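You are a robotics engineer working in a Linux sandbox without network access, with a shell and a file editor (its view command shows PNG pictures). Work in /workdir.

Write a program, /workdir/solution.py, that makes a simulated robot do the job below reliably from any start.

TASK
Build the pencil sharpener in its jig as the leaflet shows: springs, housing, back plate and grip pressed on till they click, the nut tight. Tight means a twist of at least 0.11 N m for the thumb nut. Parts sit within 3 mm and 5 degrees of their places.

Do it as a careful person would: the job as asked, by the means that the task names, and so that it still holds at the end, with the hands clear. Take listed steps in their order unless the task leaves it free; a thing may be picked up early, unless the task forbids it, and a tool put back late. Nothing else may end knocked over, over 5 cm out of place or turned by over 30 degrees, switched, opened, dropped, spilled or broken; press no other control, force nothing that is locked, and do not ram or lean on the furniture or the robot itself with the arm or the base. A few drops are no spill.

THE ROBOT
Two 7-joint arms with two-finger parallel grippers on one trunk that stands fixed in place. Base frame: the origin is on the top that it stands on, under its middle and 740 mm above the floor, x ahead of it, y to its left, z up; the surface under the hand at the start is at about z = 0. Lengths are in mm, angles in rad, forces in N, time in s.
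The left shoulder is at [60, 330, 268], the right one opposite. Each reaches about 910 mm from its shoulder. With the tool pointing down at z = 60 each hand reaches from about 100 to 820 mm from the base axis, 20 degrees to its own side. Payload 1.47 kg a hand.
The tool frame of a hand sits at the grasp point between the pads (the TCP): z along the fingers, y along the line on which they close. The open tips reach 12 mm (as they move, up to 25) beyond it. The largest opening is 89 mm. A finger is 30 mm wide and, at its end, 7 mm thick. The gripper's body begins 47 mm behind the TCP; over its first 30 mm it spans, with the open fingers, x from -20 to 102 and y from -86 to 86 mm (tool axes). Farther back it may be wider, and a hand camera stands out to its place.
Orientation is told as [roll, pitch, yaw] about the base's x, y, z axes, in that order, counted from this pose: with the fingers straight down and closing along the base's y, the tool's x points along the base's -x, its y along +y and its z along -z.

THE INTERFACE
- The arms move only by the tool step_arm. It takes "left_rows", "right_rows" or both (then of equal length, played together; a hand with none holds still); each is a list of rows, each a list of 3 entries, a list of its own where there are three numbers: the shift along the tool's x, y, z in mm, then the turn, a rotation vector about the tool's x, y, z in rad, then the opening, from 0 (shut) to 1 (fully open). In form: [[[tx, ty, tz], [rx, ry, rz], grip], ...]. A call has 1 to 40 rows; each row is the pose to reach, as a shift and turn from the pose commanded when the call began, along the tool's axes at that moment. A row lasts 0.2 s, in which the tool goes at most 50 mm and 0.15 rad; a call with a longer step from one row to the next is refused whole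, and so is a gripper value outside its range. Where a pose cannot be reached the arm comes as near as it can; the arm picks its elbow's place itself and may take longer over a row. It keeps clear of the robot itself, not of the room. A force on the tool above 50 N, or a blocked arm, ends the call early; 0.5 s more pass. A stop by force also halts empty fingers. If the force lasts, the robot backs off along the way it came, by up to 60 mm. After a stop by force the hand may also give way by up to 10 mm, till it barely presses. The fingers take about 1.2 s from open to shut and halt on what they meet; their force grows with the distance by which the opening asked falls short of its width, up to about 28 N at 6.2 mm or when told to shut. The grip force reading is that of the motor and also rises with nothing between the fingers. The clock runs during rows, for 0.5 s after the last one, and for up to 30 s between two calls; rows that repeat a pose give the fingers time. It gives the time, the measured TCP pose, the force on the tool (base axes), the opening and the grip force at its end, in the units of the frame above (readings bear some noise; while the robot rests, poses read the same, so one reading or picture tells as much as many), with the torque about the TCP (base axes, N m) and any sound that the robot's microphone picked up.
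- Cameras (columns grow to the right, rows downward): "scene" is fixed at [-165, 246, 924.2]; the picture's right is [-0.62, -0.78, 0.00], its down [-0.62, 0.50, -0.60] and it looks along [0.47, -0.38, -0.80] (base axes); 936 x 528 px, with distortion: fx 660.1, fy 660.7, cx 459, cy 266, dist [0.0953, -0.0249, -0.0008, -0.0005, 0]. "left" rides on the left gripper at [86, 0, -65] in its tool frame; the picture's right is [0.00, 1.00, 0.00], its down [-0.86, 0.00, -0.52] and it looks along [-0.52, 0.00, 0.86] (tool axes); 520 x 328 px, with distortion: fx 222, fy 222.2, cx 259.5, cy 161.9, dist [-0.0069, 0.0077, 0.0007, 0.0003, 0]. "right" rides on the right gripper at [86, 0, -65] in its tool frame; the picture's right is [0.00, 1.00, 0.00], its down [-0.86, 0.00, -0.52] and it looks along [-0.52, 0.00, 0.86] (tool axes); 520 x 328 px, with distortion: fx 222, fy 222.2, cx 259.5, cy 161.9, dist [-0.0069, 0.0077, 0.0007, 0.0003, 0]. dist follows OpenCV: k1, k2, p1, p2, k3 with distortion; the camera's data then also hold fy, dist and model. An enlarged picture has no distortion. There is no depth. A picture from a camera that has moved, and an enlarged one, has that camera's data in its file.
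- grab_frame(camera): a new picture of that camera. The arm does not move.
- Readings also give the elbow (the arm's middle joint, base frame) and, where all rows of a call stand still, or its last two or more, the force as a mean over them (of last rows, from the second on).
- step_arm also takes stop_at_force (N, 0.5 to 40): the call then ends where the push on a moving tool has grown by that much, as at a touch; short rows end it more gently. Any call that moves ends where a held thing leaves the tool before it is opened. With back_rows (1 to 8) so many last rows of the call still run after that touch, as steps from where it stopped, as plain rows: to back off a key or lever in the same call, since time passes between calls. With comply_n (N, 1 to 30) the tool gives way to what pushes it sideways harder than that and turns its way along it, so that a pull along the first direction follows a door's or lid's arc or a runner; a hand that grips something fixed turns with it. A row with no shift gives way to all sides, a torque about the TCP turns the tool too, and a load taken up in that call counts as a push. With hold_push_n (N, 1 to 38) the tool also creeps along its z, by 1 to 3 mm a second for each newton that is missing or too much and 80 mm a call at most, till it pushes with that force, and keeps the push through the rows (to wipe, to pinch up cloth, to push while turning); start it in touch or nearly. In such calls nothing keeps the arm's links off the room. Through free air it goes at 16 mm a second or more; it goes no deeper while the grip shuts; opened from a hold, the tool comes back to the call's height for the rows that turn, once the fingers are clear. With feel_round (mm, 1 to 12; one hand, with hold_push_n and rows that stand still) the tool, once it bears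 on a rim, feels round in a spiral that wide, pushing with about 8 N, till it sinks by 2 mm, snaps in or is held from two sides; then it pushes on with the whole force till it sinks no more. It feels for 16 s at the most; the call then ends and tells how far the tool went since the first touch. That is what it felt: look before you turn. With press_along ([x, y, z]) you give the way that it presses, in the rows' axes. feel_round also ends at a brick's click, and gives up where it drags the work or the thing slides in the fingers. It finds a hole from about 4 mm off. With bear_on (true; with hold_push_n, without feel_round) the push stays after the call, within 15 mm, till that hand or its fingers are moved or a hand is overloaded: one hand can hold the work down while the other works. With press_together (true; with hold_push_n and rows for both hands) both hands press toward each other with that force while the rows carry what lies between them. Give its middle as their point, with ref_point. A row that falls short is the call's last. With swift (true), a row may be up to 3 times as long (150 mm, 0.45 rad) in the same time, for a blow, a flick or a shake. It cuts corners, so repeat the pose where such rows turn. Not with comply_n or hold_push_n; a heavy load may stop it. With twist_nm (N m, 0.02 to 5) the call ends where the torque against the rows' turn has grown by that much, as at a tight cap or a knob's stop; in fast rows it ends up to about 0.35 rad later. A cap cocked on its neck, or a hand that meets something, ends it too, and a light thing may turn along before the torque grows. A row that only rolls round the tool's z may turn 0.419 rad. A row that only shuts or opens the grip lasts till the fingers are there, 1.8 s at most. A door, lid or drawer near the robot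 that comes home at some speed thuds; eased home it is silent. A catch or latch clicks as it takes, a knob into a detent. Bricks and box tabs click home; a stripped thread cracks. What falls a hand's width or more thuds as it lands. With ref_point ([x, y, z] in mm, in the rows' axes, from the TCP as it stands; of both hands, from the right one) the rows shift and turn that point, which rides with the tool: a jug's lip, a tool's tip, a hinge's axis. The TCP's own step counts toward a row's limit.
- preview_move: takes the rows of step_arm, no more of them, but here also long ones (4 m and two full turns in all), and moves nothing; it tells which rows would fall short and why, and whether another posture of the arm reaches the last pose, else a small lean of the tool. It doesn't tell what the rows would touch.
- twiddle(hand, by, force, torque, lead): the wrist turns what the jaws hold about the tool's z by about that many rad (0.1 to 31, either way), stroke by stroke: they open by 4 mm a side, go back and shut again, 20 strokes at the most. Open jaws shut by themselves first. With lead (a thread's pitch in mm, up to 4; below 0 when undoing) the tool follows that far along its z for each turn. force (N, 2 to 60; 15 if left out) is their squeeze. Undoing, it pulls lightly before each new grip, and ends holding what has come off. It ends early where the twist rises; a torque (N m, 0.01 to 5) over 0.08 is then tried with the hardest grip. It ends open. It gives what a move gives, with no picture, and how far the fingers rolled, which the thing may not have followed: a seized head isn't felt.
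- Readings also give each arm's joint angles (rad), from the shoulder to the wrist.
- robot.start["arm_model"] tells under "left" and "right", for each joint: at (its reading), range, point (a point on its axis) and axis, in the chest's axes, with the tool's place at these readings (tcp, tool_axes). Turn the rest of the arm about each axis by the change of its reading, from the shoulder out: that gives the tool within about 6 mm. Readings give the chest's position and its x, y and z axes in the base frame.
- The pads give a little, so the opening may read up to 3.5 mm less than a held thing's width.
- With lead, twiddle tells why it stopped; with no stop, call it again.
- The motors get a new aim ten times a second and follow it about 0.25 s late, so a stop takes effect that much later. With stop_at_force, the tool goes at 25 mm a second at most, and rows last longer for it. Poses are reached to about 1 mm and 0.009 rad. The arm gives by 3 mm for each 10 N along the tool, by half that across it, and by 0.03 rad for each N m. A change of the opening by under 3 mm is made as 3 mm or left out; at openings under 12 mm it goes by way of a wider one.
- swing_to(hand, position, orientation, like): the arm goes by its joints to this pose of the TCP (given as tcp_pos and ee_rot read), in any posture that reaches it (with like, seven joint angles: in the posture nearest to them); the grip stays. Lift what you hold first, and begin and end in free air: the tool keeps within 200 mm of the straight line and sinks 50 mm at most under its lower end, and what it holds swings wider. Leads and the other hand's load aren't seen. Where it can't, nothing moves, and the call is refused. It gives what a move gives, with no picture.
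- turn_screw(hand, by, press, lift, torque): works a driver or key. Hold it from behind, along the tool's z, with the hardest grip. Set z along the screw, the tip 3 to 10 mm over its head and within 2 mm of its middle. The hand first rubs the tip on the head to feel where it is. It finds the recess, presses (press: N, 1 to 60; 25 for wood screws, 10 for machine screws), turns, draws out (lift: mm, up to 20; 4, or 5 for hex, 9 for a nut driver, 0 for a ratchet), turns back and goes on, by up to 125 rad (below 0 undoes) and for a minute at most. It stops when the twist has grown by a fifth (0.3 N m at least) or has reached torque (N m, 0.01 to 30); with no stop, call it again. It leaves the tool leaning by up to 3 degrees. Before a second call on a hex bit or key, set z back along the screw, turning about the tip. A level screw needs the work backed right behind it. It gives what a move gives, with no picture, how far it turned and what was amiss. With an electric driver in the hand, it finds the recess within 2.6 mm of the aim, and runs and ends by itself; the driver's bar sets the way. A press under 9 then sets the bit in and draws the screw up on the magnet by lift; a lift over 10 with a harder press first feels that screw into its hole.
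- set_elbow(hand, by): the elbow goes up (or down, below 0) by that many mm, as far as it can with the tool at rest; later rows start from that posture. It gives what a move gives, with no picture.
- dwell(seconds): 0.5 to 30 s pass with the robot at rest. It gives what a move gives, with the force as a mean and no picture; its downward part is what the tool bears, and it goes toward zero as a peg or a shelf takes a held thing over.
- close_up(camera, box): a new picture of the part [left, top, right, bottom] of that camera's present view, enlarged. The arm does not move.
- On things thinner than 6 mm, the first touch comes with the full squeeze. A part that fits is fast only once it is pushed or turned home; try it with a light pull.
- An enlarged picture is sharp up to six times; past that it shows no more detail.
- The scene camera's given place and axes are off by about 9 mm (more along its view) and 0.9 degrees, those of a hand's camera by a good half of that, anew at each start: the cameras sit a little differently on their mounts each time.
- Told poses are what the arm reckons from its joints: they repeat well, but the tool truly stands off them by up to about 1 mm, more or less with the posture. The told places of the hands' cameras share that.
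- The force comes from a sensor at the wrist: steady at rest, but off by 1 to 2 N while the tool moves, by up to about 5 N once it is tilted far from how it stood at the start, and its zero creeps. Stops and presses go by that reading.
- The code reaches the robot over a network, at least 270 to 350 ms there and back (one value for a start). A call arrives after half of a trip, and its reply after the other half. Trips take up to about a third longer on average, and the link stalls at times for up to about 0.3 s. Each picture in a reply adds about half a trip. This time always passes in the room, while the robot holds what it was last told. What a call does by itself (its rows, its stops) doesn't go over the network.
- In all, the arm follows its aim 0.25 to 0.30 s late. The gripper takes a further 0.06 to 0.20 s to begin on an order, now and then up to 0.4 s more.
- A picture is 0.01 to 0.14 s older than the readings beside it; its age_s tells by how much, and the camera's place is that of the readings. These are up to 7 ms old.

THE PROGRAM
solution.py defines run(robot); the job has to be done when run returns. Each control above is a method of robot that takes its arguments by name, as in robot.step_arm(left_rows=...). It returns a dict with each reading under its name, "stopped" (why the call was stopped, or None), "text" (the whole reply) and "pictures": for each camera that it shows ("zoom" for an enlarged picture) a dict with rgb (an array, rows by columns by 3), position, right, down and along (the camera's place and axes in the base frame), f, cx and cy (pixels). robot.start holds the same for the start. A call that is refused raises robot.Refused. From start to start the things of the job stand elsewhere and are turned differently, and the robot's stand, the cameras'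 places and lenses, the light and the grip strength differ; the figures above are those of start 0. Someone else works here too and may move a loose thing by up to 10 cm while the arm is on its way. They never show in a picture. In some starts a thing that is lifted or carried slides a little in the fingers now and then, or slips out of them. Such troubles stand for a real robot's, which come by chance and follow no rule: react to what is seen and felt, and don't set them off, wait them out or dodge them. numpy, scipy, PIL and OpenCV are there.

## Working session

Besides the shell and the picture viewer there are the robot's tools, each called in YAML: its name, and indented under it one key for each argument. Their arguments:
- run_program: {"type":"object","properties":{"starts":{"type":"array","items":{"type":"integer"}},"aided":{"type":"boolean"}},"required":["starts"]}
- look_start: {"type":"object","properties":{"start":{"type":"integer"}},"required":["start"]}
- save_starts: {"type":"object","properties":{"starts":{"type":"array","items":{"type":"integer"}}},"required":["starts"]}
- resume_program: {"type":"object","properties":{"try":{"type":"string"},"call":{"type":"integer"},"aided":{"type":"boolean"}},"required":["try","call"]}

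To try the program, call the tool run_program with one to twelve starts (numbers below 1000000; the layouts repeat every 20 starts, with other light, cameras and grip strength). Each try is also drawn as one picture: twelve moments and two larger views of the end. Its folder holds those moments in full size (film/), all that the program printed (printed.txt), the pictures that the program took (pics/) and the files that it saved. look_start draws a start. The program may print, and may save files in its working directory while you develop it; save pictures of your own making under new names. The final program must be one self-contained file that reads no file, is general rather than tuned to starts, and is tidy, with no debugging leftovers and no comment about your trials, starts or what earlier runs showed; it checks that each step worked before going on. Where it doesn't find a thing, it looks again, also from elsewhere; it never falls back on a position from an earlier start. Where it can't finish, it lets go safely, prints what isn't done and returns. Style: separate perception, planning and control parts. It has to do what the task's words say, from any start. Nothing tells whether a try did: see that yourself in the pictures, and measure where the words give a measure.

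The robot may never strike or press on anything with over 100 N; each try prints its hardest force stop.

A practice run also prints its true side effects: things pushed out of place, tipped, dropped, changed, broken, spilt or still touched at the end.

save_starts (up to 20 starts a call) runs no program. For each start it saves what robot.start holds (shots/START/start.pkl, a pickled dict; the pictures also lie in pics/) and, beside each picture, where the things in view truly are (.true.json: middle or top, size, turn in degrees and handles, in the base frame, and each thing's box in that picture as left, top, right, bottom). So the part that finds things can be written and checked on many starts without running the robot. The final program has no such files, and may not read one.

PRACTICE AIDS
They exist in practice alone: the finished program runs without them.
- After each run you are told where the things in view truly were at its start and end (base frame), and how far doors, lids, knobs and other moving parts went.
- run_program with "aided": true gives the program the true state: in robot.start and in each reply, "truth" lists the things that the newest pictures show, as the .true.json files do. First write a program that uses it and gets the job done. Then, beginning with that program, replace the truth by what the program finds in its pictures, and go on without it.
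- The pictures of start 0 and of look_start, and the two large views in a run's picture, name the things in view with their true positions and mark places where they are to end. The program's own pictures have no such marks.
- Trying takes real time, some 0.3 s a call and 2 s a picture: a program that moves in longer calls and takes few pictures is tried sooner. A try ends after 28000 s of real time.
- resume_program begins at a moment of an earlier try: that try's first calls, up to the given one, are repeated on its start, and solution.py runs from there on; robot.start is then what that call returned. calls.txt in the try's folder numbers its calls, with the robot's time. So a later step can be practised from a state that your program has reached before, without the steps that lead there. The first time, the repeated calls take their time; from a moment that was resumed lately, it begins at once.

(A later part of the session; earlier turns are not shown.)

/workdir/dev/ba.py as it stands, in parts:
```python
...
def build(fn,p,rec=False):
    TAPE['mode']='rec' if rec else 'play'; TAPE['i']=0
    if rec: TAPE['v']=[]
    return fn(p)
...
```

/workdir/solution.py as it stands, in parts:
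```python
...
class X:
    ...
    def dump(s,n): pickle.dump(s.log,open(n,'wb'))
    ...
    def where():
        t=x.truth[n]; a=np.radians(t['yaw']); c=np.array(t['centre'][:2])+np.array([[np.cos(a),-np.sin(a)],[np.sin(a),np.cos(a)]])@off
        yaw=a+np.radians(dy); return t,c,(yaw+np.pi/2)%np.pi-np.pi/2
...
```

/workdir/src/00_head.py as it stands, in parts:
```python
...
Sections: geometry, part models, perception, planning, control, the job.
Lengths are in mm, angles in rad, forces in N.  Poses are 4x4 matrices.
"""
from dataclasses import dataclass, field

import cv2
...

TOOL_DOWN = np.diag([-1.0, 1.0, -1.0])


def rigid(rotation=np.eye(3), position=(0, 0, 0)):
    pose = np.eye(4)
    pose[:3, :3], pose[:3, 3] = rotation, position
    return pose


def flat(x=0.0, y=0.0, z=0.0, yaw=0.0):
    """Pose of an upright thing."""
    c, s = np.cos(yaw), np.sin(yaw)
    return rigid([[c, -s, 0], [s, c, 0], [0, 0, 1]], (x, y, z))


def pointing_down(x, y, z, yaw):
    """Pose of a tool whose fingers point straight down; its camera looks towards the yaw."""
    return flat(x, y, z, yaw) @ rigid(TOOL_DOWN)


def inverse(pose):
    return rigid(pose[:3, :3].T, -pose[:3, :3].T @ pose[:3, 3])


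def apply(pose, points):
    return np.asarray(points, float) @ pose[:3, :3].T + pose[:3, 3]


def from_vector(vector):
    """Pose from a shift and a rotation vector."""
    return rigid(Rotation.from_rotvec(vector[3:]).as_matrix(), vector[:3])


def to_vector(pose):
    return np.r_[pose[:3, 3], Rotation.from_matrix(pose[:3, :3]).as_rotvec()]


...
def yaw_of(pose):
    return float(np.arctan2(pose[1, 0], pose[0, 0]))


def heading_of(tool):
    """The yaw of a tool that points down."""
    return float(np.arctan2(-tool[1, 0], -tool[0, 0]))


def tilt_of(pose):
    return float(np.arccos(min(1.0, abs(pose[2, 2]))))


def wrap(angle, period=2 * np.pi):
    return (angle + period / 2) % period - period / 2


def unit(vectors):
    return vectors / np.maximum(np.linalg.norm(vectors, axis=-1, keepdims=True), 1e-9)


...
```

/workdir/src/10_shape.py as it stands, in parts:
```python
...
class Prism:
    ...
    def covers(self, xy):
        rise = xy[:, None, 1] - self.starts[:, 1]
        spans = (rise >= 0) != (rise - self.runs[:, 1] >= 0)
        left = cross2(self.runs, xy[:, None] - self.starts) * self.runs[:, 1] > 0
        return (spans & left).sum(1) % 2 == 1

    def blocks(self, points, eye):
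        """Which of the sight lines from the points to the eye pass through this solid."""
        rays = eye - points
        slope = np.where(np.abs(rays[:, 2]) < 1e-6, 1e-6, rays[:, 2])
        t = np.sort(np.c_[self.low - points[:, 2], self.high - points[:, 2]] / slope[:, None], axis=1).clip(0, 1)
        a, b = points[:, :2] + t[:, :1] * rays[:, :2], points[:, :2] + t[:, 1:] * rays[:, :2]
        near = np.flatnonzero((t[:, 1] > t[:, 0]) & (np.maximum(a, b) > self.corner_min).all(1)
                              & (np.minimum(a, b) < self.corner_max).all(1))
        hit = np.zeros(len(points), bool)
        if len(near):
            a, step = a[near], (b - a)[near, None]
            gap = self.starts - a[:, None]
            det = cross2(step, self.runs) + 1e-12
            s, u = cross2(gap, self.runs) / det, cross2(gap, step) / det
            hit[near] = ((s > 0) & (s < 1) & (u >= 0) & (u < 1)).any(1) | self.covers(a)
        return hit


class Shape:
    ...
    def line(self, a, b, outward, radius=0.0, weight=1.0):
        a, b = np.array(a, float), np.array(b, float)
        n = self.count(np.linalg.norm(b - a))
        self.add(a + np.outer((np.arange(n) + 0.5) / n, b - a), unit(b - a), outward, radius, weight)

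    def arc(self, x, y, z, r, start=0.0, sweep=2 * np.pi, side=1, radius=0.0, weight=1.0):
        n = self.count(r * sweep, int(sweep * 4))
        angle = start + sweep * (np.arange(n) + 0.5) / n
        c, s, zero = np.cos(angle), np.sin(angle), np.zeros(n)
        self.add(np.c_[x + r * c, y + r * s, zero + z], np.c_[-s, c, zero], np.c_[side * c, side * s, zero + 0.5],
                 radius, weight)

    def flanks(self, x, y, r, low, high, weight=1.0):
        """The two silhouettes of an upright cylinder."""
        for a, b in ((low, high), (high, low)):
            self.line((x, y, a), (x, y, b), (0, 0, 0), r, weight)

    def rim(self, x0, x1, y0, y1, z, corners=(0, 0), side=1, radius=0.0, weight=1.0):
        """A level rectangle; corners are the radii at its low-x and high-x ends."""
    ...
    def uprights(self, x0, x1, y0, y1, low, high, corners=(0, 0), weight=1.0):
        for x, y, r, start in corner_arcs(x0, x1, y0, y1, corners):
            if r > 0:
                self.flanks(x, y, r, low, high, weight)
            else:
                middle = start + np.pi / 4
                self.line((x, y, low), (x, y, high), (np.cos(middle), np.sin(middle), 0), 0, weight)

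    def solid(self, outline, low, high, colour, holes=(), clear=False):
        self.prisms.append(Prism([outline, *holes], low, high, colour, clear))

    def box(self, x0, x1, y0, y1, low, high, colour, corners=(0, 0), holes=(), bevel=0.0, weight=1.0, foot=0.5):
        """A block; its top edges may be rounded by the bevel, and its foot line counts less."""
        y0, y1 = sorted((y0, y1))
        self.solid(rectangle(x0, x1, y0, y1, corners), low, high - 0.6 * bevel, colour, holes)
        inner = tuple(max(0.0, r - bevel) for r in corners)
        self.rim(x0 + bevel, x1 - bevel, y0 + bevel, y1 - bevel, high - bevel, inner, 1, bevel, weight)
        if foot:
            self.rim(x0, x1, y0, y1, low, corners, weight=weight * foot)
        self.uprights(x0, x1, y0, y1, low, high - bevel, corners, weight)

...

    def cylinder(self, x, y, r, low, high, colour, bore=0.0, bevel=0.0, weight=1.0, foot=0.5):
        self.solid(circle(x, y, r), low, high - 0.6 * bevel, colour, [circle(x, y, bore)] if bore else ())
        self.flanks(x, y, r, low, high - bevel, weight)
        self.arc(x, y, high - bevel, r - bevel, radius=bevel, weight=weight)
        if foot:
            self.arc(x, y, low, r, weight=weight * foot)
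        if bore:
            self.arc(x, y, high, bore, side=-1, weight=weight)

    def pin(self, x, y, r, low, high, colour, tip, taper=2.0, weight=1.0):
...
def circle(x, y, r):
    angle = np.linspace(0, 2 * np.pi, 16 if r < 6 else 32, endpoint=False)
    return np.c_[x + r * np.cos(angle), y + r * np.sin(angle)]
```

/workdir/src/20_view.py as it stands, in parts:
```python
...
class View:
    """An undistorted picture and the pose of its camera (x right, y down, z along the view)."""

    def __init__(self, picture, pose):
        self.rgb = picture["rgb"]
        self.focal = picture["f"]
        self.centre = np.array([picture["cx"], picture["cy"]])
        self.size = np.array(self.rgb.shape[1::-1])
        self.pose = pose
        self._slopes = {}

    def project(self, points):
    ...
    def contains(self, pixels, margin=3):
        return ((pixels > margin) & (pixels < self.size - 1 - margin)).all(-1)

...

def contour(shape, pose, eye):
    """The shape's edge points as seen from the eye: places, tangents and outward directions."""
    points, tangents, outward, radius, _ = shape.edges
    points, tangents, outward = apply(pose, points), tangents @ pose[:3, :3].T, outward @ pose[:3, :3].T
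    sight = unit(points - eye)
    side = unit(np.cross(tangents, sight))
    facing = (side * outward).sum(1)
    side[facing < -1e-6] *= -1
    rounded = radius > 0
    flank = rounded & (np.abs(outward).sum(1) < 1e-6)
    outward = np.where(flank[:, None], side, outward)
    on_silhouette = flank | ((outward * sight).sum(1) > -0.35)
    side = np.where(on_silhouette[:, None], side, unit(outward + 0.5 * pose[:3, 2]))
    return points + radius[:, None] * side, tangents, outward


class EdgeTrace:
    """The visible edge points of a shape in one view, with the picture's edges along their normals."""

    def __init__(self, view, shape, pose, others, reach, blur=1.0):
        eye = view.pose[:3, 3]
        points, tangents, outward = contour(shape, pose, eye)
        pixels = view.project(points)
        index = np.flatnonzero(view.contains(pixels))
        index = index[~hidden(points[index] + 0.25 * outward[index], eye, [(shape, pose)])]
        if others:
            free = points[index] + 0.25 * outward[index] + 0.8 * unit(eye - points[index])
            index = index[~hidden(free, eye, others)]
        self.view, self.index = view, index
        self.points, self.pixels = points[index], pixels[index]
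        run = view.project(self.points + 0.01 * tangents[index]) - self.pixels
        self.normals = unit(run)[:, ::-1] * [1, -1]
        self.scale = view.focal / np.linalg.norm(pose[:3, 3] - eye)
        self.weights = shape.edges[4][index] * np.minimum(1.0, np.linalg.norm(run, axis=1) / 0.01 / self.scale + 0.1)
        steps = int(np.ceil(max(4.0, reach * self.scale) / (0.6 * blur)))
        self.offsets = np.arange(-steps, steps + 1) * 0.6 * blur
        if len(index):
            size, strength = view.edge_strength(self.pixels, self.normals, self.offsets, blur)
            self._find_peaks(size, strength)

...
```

```bash
cd /workdir; cat runs/014_start8/printed.txt | grep -v "^left_\|^right swing\|^right move\|^chest" | cut -c1-300
```

```text
left move t 1.3 err [0.4 0.3 0.7] [ 0. -0.  0.] None [0.496, 0.035, 0.284, 1.449, -0.01, 1.656, -2.363]
left swing t 5.0 err [ 0.  -0.1 -0.1] [-0.  0.  0.] None [-0.019, -0.468, 0.012, 1.991, 0.007, 1.614, -0.01]
0 0.3 100.0 8: the arm would meet the robot's body; short by 3.0 mm and 0.0 rad; n
0 0.45 90.0 10: the arm would meet the robot's body; short by 6.0 mm and 0.0 rad; 
0 0.6 90.0 10: the arm would meet the robot's body; short by 6.0 mm and 0.0 rad; 
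0.25 0.3 100.0 8: the arm would meet the robot's body; short by 5.0 mm and 0.0 rad; n
0.25 0.45 95.0 9: the arm would meet the robot's body; short by 4.0 mm and 0.0 rad; n
0.25 0.6 95.0 9: the arm would meet the robot's body; short by 4.0 mm and 0.0 rad; n
0.5 0.3 105.0 7: the arm would meet the robot's body; short by 4.0 mm and 0.0 rad; n
0.5 0.45 100.0 8: the arm would meet the robot's body; short by 4.0 mm and 0.0 rad; n
0.5 0.6 100.0 8: the arm would meet the robot's body; short by 4.0 mm and 0.0 rad; n
pos steps
want [-0.28  0.12 -0.78 -4.   -0.   -2.  ] did [ 0.1 -0.  -0.4 -2.   0.   1. ]
want [-0.36 -0.12 -0.22 -2.   -0.   -3.  ] did [-0.  -0.1  0.  -0.   0.   0. ]
want [-1.08  0.87  0.42 -2.   -0.   -3.  ] did [-1.3  0.9  0.3 -0.   0.   0. ]
want [ 1.76 -0.98 -0.32 -2.   -0.   -3.  ] did [ 1.6 -0.9  0.  -0.   0.   0. ]
want [ 0.8   0.17  0.45 -2.   -0.   -3.  ] did [ 0.7  0.5  0.1 -0.  -2.  -1. ]
want [-0.86 -0.53 -0.21 -2.    2.   -2.  ] did [-0.9 -0.8 -0.2  0.   2.   1. ]
want [-0.64  1.23 -0.13 -2.   -0.   -3.  ] did [-1.1  1.   0.2 -0.   0.   0. ]
want [-0.12 -0.8  -0.61 -2.   -0.   -3.  ] did [ 0.2 -0.8 -0.8 -0.   0.   0. ]
want [-0.04  0.46  0.85 -2.   -0.   -3.  ] did [-0.3  1.   0.7 -0.  -0.  -1. ]
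want [ 1.35 -0.88 -0.43 -2.   -0.   -2.  ] did [ 1.4 -0.9  0.2  0.   0.   1. ]
want [ 0.01  0.17 -0.4  -2.   -0.   -3.  ] did [-0.1  0.  -0.  -0.   0.   0. ]
want [-0.82  0.43 -0.71 -2.   -0.   -3.  ] did [-1.2  0.9 -1.1 -0.   0.   0. ]
want [ 1.09 -0.68  0.13 -2.   -0.   -3.  ] did [ 1.2 -0.8  0.2 -0.   0.   0. ]
want [-1.4  -0.55 -0.51 -2.   -0.   -3.  ] did [-1.4 -0.4 -0.8 -0.   0.   0. ]
want [ 0.1   1.07  1.04 -2.   -0.   -3.  ] did [-0.2  1.3  1.  -0.   0.   0. ]
want [ 1.29  0.17 -0.98 -2.   -0.   -3.  ] did [ 1.1 -0.1 -0.8 -0.  -0.  -1. ]
want [-1.08  0.19  0.79 -2.   -0.   -2.  ] did [-1.2 -0.1  0.8  0.   0.   1. ]
want [ 1.92 -0.51 -0.19 -2.   -0.   -3.  ] did [ 2.   -0.31 -0.1  -0.   -0.   -1.  ]
want [-0.03  0.04  0.04 -2.   -0.   -2.  ] did [-0.2  0.1 -0.   0.   0.   1. ]
want [-1.02 -1.01  0.7  -2.   -0.   -3.  ] did [-1.6  -1.29  0.8  -0.    0.    0.  ]
want [ 1.26  0.29 -1.54 -2.   -0.   -3.  ] did [ 1.3   0.19 -1.1  -0.    0.    0.  ]
want [ 0.    1.    0.75 -2.   -0.   -3.  ] did [-0.4  1.3  1.1 -0.   0.   0. ]
want [-0.85  0.29 -0.88 -2.   -0.   -3.  ] did [-1.1  0.8 -1.2 -0.   0.   0. ]
want [ 2.52 -1.28  0.29 -2.   -0.   -3.  ] did [ 2.2  -0.81  0.2  -0.   -0.   -1.  ]
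rot steps
want [-1.   -0.5   0.5   3.02 -3.09  7.11] did [-1.1  -0.2   1.2  -0.    0.02 10.  ]
want [ 0.1  -0.3  -0.7  -8.62 -3.28 -7.32] did [ 0.1   0.1  -0.1  -9.01 -1.98 -8.  ]
want [-0.   -0.4  -0.6   7.26 12.02 -3.02] did [-0.   -0.1   0.1   9.   11.   -0.97]
want [  0.01  -0.3   -0.7   -5.13 -10.89  -8.46] did [ -0.2    0.    -0.1   -6.97 -10.99  -8.02]
want [ 0.2  -0.3  -0.6  -1.39  5.12  7.93] did [ 0.1   0.1   0.1  -1.98 -0.05  8.  ]
want [ 0.1  -0.4  -0.7  13.47 -1.8   5.43] did [ 0.2   0.   -0.4   9.01  1.98  9.  ]
want [ -0.1   -0.4   -0.3   -3.39   7.87 -14.17] did [  0.1   -0.1    0.2    0.08   8.97 -17.02]
want [-0.19 -0.3  -0.5  -5.73 -7.75 10.15] did [-0.4   0.2  -0.1  -5.05 -7.    9.  ]
want [  0.2   -0.5   -0.4    3.81  -4.91 -10.71] did [ 0.2   0.1   0.1  -0.02 -8.97 -9.03]
want [-0.   -0.6  -0.5  -3.98  9.48  9.99] did [-0.2  -0.1   0.    0.02  8.97  9.03]
want [ 0.2  -0.5  -0.5   2.17 -7.37  0.35] did [ 0.1  -0.    0.   -0.   -9.   -1.03]
want [ 0.09 -0.5  -0.5  -3.41  3.44  0.13] did [ 0.  0.  0.  0.  0. -0.]
want [ 0.09 -0.5  -0.5  -8.27  8.96 -5.86] did [-0.1  -0.1   0.1  -9.03  7.06 -7.95]
want [ 0.2  -0.39 -0.6  12.55 -0.41  6.01] did [-0.2  -0.   -0.    8.99  1.93  9.01]
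want [ 0.4  -0.4  -0.6   6.46 -5.8   3.1 ] did [ 0.1   0.2   0.   10.   -7.    0.01]
want [ 0.29 -0.61 -0.6  -3.36  9.22  1.78] did [ 0.   -0.1   0.1  -2.    8.   -0.05]
want [ 0.3  -0.5  -0.7  -1.05  1.2  -3.62] did [-0.1  0.1 -0.  -0.  -0.   0. ]
want [  0.4   -0.61  -0.7  -12.12  -3.68  -7.85] did [ 0.    0.    0.   -8.98 -1.   -9.  ]
want [ 0.4  -0.6  -0.7  -3.12 -0.73  2.15] did [ 0.  -0.1 -0.   0.  -0.  -0. ]
want [ 0.4  -0.5  -0.7  -1.14 -7.24  6.32] did [-0.1  -0.2  -1.    0.02 -9.03  7.96]
vertical
1 res [ 0.08  0.24  0.2  -4.    1.99  3.  ] 65.0
1 res [-0.51 -0.02  0.   -4.    1.99  3.  ] 66.0
3 res [ 0.3   0.12  0.5  -4.    1.99  3.  ] 67.5
6 res [-0.38  0.19  0.   -4.    1.99  3.  ] 69.5
1 res [ 0.07  0.09  0.4  -4.    1.99  3.  ] 70.5
1 res [-0.41 -0.39 -0.1  -4.    1.99  3.  ] 71.6
3 res [ 0.06 -0.02  0.7  -4.    1.99  3.  ] 73.0
6 res [-0.35  0.35  0.7  -4.    1.99  3.  ] 75.0
1 res [ 0.5   0.26 -0.1  -4.    1.99  3.  ] 76.1
1 res [ 0.06  0.16 -0.1  -4.    1.99  3.  ] 77.2
3 res [-0.12  0.26  0.3  -4.    1.99  3.  ] 78.6
6 res [-0.31 -0.06  0.5  -4.    1.99  3.  ] 80.6
1 res [ 0.05 -0.15  0.2  -4.    1.99  3.  ] 81.7
1 res [-0.29  0.4  -0.2  -4.    1.99  3.  ] 82.7
3 res [-0.14 -0.15  0.4  -4.    1.99  3.  ] 84.2
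6 res [ 0.13  0.12  0.1  -4.    1.99  3.  ] 86.2
wiggle
res [ 0.2  0.1  0.6  3.   3.  -2. ]
res [-0.2  0.   0.1 -1.   2.   2. ]
res [ 0.1  0.1 -0.2 -1.   4.   0. ]
res [-0.4  0.5 -0.2 -1.   2.   2. ]
res [-0.2  0.5 -0.2  0.   2.  -2. ]
res [-0.2  0.4  0.3  0.   2.  -2. ]
res [-0.1  0.1 -0.1  2.   2.   2. ]
res [-0.2  0.  -0.2  0.   2.   0. ]
touch (240, -118.6) 2 1 tipz 23.16979546749431 [0.1, 0.2, 0.3] stopped in row 9 (right hand): the force on the tool changed by as much as was asked; the commanded pose now lies on the row's line, as far along as the tool got 101.2
   then 23.16979546749431 [0.2, 0.2, 0.2]
   1mm more -0.10000000000000142 [1.4, -0.2, 2.5]
touch (240, -118.6) 3 0.5 tipz 23.16979546749431 [0.2, 0.3, 0.2] stopped in row 17 (right hand): the force on the tool changed by as much as was asked; the commanded pose now lies on the row's line, as far along as the tool got 111.4
   then 23.16979546749431 [0.2, 0.3, 0.4]
   1mm more -0.10000000000000142 [-0.3, -0.3, 2.9]
touch (240, -118.6) 4 2 tipz 22.969795467494315 [0.2, 0.2, 0.6] stopped in row 6 (right hand): the force on the tool changed by as much as was asked; the commanded pose now lies on the row's line, as far along as the tool got 119.4
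   then 22.969795467494315 [0.4, 0.1, 0.5]
   1mm more 0.0 [-0.6, -0.7, 3.3]
touch (240, -118.6) 4 5 tipz 23.16979546749431 [0.0, 0.6, 0.9] stopped in row 4 (right hand): the force on the tool changed by as much as was asked; the commanded pose now lies on the row's line, as far along as the tool got 126.9
   then 23.16979546749431 [0.0, 0.4, 0.7]
   1mm more 0.0 [-0.7, -0.4, 3.2]
touch (240, -118.6) 10 1 tipz 23.06979546749431 [0.3, 0.5, 0.9] stopped in row 13 (right hand): the force on the tool changed by as much as was asked; the commanded pose now lies on the row's line, as far along as the tool got 136.3
   then 23.06979546749431 [0.3, 0.4, 0.5]
   1mm more 0.0 [-0.5, -0.6, 3.4]
touch (240, -118.6) 3 1 tipz 22.969795467494315 [-0.3, 0.2, 0.6] stopped in row 9 (right hand): the force on the tool changed by as much as was asked; the commanded pose now lies on the row's line, as far along as the tool got 144.9
   then 22.969795467494315 [-0.2, 0.2, 0.4]
time_s: 146.2
right_tcp_pos: [240.0, -118.8, 47.2]
right_ee_rot: [0.0, 0.002, 0.0]
right_ft_force: [-0.2, 0.2, 0.4]
right_mean force: [-0.17, 0.24, 0.47]
right_ft_torque: [-0.05, -0.03, 0.0]
right_grip_width: 0.0
right_gripper_force: 22.4
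right_joint angles: [0.894, -0.251, -0.033, 2.923, -0.017, 0.469, -2.264]
right_elbow: [48.1, -348.0, 564.9]
time_s: 149.0
right_tcp_pos: [240.1, -118.6, 47.2]
right_ee_rot: [-0.004, 0.0, 0.0]
right_ft_force: [-7.1, -7.4, 24.1]
right_mean force: [-6.99, -7.32, 23.78]
right_ft_torque: [-0.24, 0.07, 0.01]
right_grip_width: 0.0
right_gripper_force: 22.5
right_joint angles: [0.894, -0.248, -0.031, 2.922, -0.019, 0.471, -2.26]
right_elbow: [48.1, -348.0, 564.9]
right joints allow a turn about the tool's z of: [5.934, -0.873]
touch (281.55, -118.6) 3 1 tipz 16.21809999644951 [-0.1, 0.2, 0.7] stopped in row 26 (right hand): the force on the tool changed by as much as was asked; the commanded pose now lies on the row's line, as far along as the tool got 163.5
   then 16.31809999644951 [-0.1, 0.2, 0.5]
touch (284.55, -118.6) 3 1 tipz 15.418099996449506 [0.0, 0.4, 0.6] stopped in row 28 (right hand): the force on the tool changed by as much as was asked; the commanded pose now lies on the row's line, as far along as the tool got 175.0
   then 15.418099996449506 [-0.1, 0.2, 0.4]
touch (287.55, -118.6) 3 1 tipz 10.318099996449511 [-0.2, 0.1, 0.6] stopped in row 32 (right hand): the force on the tool changed by as much as was asked; the commanded pose now lies on the row's line, as far along as the tool got 187.2
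   then 10.318099996449511 [-0.1, 0.0, 0.6]
touch (289.55, -118.6) 3 1 tipz 10.318099996449511 [-0.6, 0.1, 1.0] stopped in row 32 (right hand): the force on the tool changed by as much as was asked; the commanded pose now lies on the row's line, as far along as the tool got 199.4
   then 10.318099996449511 [-0.2, 0.4, 0.6]
```

```bash
cd /workdir
python - <<'E'
s=open('src/00_head.py').read()
a=s.index('def pointing_down'); b=s.index('def inverse'); s=s[:a]+'''def leaning(lean):
    """A turn about y that tips z towards -x."""
    return from_vector([0, 0, 0, 0, -lean, 0])


'''+s[b:]
a=s.index('def heading_of'); b=s.index('def tilt_of'); s=s[:a]+'''def between(a, b, share):
    return a @ from_vector(share * to_vector(inverse(a) @ b))


'''+s[b:]
s=s.replace('TOOL_DOWN = np.diag([-1.0, 1.0, -1.0])\n\n\n','')
s=s.replace('''    return float(np.arctan2(pose[1, 0], pose[0, 0]))''','''    return float(np.arctan2(-pose[0, 1], pose[1, 1]))''')
s=s.replace("Poses are 4x4 matrices.\n","Poses are 4x4 matrices.\nA hand's frame has its origin at the TCP, z towards the wrist and x away from the camera.\nThe jig's frame has its origin under the spindle, on the table, and x towards the chuck's tabs.\n")
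open('src/00_head.py','w').write(s)

s=open('src/10_shape.py').read()
s=s.replace('''            if r > 0:
                self.flanks(x, y, r, low, high, weight)
            else:
                middle = start + np.pi / 4
                self.line((x, y, low), (x, y, high), (np.cos(middle), np.sin(middle), 0), 0, weight)
''','''            middle = start + np.pi / 4
            self.line((x, y, low), (x, y, high), (np.cos(middle), np.sin(middle), 0), r, weight)
''')
s=s.replace('''    def blocks(self''','''    def distance(self, points):
        """How far the points are from this solid and all that lies under it; below zero inside."""
        gap = points[:, None, :2] - self.starts
        along = ((gap * self.runs).sum(2) / ((self.runs ** 2).sum(1) + 1e-12)).clip(0, 1)
        beside = np.sqrt(((gap - along[..., None] * self.runs) ** 2).sum(2).min(1))
        beside = np.where(self.covers(points[:, :2]), -beside, beside)
        above = points[:, 2] - self.high
        return np.where((beside > 0) & (above > 0), np.hypot(beside, above), np.maximum(beside, above))

    def blocks(self''')
s=s.replace('''    def cylinder(self, x, y, r, low, high, colour, bore=0.0, bevel=0.0, weight=1.0, foot=0.5):
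        self.solid(circle(x, y, r), low, high - 0.6 * bevel, colour, [circle(x, y, bore)] if bore else ())
        self.flanks(x, y, r, low, high - bevel, weight)
        self.arc(x, y, high - bevel, r - bevel, radius=bevel, weight=weight)
        if foot:
            self.arc(x, y, low, r, weight=weight * foot)
        if bore:
            self.arc(x, y, high, bore, side=-1, weight=weight)
''','''    def cylinder(self, x, y, r, low, high, colour, bore=0.0, bevel=0.0, weight=1.0, foot=0.5):
        self.solid(circle(x, y, r), low, high - 0.6 * bevel, colour, [circle(x, y, bore)] if bore else ())
        self.flanks(x, y, r, low + bevel, high - bevel, weight)
        self.arc(x, y, high - bevel, r - bevel, radius=bevel, weight=weight)
        if foot:
            self.arc(x, y, low + bevel, r, weight=weight * foot)
        if bore:
            self.arc(x, y, high - bevel, bore, side=-1, weight=weight)
''')
s=s.replace('''            self.rim(x0, x1, y0, y1, low, corners, weight=weight * foot)
        self.uprights(x0, x1, y0, y1, low, high - bevel, corners, weight)''','''            self.rim(x0, x1, y0, y1, low + 0.5 * bevel, corners, weight=weight * foot)
        self.uprights(x0, x1, y0, y1, low + bevel, high - bevel, corners, weight)''')
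open('src/10_shape.py','w').write(s)

s=open('src/20_view.py').read()
a=s.index('def contour('); b=s.index('class EdgeTrace')
s=s[:a]+'''def contour(shape, pose, eye):
    """The shape's edge points as seen from the eye: places, tangents, outward directions and which of them exist."""
    points, tangents, outward, radius, _ = shape.edges
    upright = (radius > 0) & (np.abs(tangents[:, 2]) > 0.99)
    points, tangents, outward = apply(pose, points), tangents @ pose[:3, :3].T, outward @ pose[:3, :3].T
    sight = unit(points - eye)
    side = unit(np.cross(tangents, sight))
    facing = (side * outward).sum(1)
    side[facing < -1e-6] *= -1
    on_corner = np.abs(outward).sum(1) > 1e-6
    exists = ~(upright & on_corner & (np.abs(facing) < 0.7))
    outward = np.where(upright[:, None], side, outward)
    on_silhouette = upright | ((outward * sight).sum(1) > -0.35)
    side = np.where(on_silhouette[:, None], side, unit(outward + 0.5 * pose[:3, 2]))
    return points + radius[:, None] * side, tangents, outward, exists


'''+s[b:]
s=s.replace("points, tangents, outward = contour(shape, pose, eye)","points, tangents, outward, exists = contour(shape, pose, eye)").replace("np.flatnonzero(view.contains(pixels))","np.flatnonzero(exists & view.contains(pixels))")
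s=s.replace('''    """An undistorted picture and the pose of its camera (x right, y down, z along the view)."""

    def __init__(self, picture, pose):''','''    """An undistorted picture by a hand's camera (x right, y down, z along the view), and how the hand stood."""

    def __init__(self, picture, hand, mount, opening):''').replace('''        self.pose = pose
        self._slopes''','''        self.hand, self.opening = hand, opening
        self.pose = hand @ mount
        self._slopes''')
open('src/20_view.py','w').write(s)
E
cat > src/50_control.py <<'E'
# =============================================================================
# Control
# =============================================================================

class Stuck(Exception):
    """A step that can't be done."""


class Arm:
    """One arm with its gripper and camera.  It keeps count of the pose last commanded, as rows start from that."""

    FLIP = np.array([-1.0, 1.0, -1.0])
    ROW_SHIFT, ROW_TURN, ROWS = 45.0, 0.14, 40

    def __init__(self, robot, side):
        self.robot, self.side = robot, side
        self.reading = robot.start
        model = robot.start["arm_model"][side]
        self.base = (np.array(model["point"][0]) + robot.start["chest position"])[:2]
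        self.sense = np.sign(model["axis"][0][2])
        self.aim, self.grip = self.pose, 1.0
        picture = robot.start["pictures"][side]
        self.told_mount = inverse(self.pose) @ rigid(camera_axes(picture), picture["position"])
        self.mount = self.told_mount
        self.lens = picture["f"], np.array([picture["cx"], picture["cy"]]), np.array(picture["rgb"].shape[1::-1])

    def read(self, name):
        return np.array(self.reading[f"{self.side}_{name}"], float)

    @property
    def pose(self):
        return rigid(Rotation.from_euler("xyz", self.read("ee_rot")).as_matrix(), self.read("tcp_pos"))

    @property
    def opening(self):
        return float(self.read("grip_width"))

    def rows(self, poses):
        steps = [to_vector(inverse(self.aim) @ pose) for pose in poses]
        return {f"{self.side}_rows": [[(self.FLIP * s[:3]).tolist(), (self.FLIP * s[3:]).tolist(), self.grip] for s in steps]}

    def can_follow(self, poses):
        """Whether the joints, and the robot's own body, let the hand pass through these poses."""
        keep = np.unique(np.linspace(len(poses) - 1, 0, self.ROWS).round().astype(int))
        return "every row is in reach" in self.robot.preview_move(**self.rows([poses[i] for i in keep]))["text"]

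    def follow(self, poses, stride=ROW_SHIFT, **options):
        """Moves through the poses in straight lines; returns why the move was stopped, or None."""
        path = [self.aim]
        for goal in poses:
            start, step = path[-1], to_vector(inverse(path[-1]) @ goal)
            n = int(max(1, np.ceil(np.linalg.norm(step[:3]) / stride), np.ceil(np.linalg.norm(step[3:]) / self.ROW_TURN)))
            path += [between(start, goal, (i + 1) / n) for i in range(n)]
        for first in range(1, len(path), self.ROWS):
            part = path[first:first + self.ROWS]
            self.reading = self.robot.step_arm(**self.rows(part), **options)
            if self.reading["stopped"]:
                self.aim = nearest_on([self.aim] + part, self.pose)
                return self.reading["stopped"]
            self.aim = part[-1]
        return None

    def swing(self, goal):
        """Goes by the joints, into the posture with the elbow straight above the line from the base to the hand."""
        _, azimuth, _, turn, _ = polar(self.base, goal)
        like = [float(self.sense * azimuth), -0.3, 0.0, 2.2, 0.0, 1.2, float(self.sense * -turn)]
        self.reading = self.robot.swing_to(hand=self.side, position=goal[:3, 3].tolist(), like=like,
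                                           orientation=Rotation.from_matrix(goal[:3, :3]).as_euler("xyz").tolist())
        self.aim = goal

    def open_to(self, width):
        self.grip = float(np.clip(width / FULL_OPENING, 0, 1))
        self.reading = self.robot.step_arm(**self.rows([self.aim]))

    def picture(self, box):
        self.reading = self.robot.close_up(camera=self.side, box=[float(v) for v in box])
        picture = self.reading["pictures"]["zoom"]
        hand = rigid(camera_axes(picture) @ self.told_mount[:3, :3].T, self.read("tcp_pos"))
        return View(picture, hand, self.mount, self.opening)

    def picture_of(self, points, margin=4.0):
        """The largest picture that holds these points."""
        focal, centre, size = self.lens
        local = apply(inverse(self.pose @ self.mount), points)
        pixels = (centre + focal * local[:, :2] / np.maximum(local[:, 2:], 1.0)).clip(0, size)
        low, high = pixels.min(0) - margin, pixels.max(0) + margin
        span = size * np.clip(((high - low) / size).max(), 1 / 6, 1)
        corner = ((low + high - span) / 2).clip(0, size - span)
        return self.picture([*corner, *(corner + span)])


def camera_axes(picture):
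    return Rotation.from_matrix(np.c_[picture["right"], picture["down"], picture["along"]]).as_matrix()


def nearest_on(path, pose):
    """The pose on the path that lies nearest to the given one."""
    options = []
    for a, b in zip(path, path[1:]):
        run = b[:3, 3] - a[:3, 3]
        options.append(between(a, b, np.clip((pose[:3, 3] - a[:3, 3]) @ run / (run @ run + 1e-9), 0, 1)))
    return min(options, key=lambda option: np.linalg.norm(to_vector(inverse(option) @ pose) * [1, 1, 1, 30, 30, 30]))


E
cat > src/40_plan.py <<'E'
# =============================================================================
# Planning
# =============================================================================

def polar(base, hand):
    """A hand pose about an arm's base: radius, azimuth, height, turn (0 with the camera outermost) and lean."""
    dx, dy = hand[:2, 3] - base
    azimuth, heading = np.arctan2(dy, dx), yaw_of(hand)
    upright = flat(yaw=-heading) @ hand
    return np.array([np.hypot(dx, dy), azimuth, hand[2, 3], wrap(heading - azimuth - np.pi),
                     np.arctan2(-upright[0, 2], upright[2, 2])])


def from_polar(base, radius, azimuth, z, turn=0.0, lean=0.0):
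    return flat(*base, 0, azimuth) @ flat(radius, 0, z, np.pi + turn) @ leaning(lean)


def arc_between(base, start, goal):
    """Poses that go round the base rather than across it, and never wind the wrist through its end stop."""
    a, b = polar(base, start), polar(base, goal)
    change = b - a
    length = np.linalg.norm([change[0], change[1] * max(a[0], b[0]), change[2]])
    n = int(max(1, np.ceil(length / 44), np.ceil((abs(change[1] + change[3]) + abs(change[4])) / 0.135)))
    return [from_polar(base, *(a + change * i / n)) for i in range(1, n)] + [goal]


E
cat > dev/build.sh <<'E'
#!/bin/bash
# usage: build.sh [extra dev files appended]
cd /workdir; cat src/[0-9]*.py "$@" > solution.py
E
chmod +x dev/build.sh
cat > dev/d_survey.py <<'E'
import pickle
FULL_OPENING=88.8
def run(robot):
    L,R=Arm(robot,'left'),Arm(robot,'right'); out=[]; truth={}
    def keep(v,tag):
        out.append(dict(rgb=v.rgb,f=v.focal,cx=v.centre[0],cy=v.centre[1],hand=v.hand,opening=v.opening,tag=tag,mount=R.told_mount))
        for t in R.reading.get('truth',[]): truth[t['name']+str(t['centre'])]=t
    try:
        for a in (L,R):
            p=polar(a.base,a.aim); p[0]-=40; p[2]=400; print(a.follow([from_polar(a.base,*p)]))
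        L.swing(from_polar(L.base,220,-.3,620)); print(L.read('joint angles'),L.read('elbow'))
        R.grip=0.
        for k,(r,az,turn) in enumerate([(330,-1.1,0),(380,0,0),(480,.87,-.87),(430,1.3,2.3),(280,.8,2.35)]):
            G=from_polar(R.base,r,az,330,turn)
            if k==0: R.swing(G); R.open_to(0)
            else:
                path=arc_between(R.base,R.aim,G); print(R.can_follow(path),R.follow(path))
            print(R.reading['time_s'],R.read('joint angles'),to_vector(inverse(G)@R.pose).round(3))
            for v0 in (0,126):
                for u0 in (0,160,320): keep(R.picture([u0,v0,u0+200,v0+126]),k)
    finally:
        pickle.dump(dict(pics=out,truth=list(truth.values())),open('a.pkl','wb'))
E
dev/build.sh dev/d_survey.py
```

```text
(no output)
```

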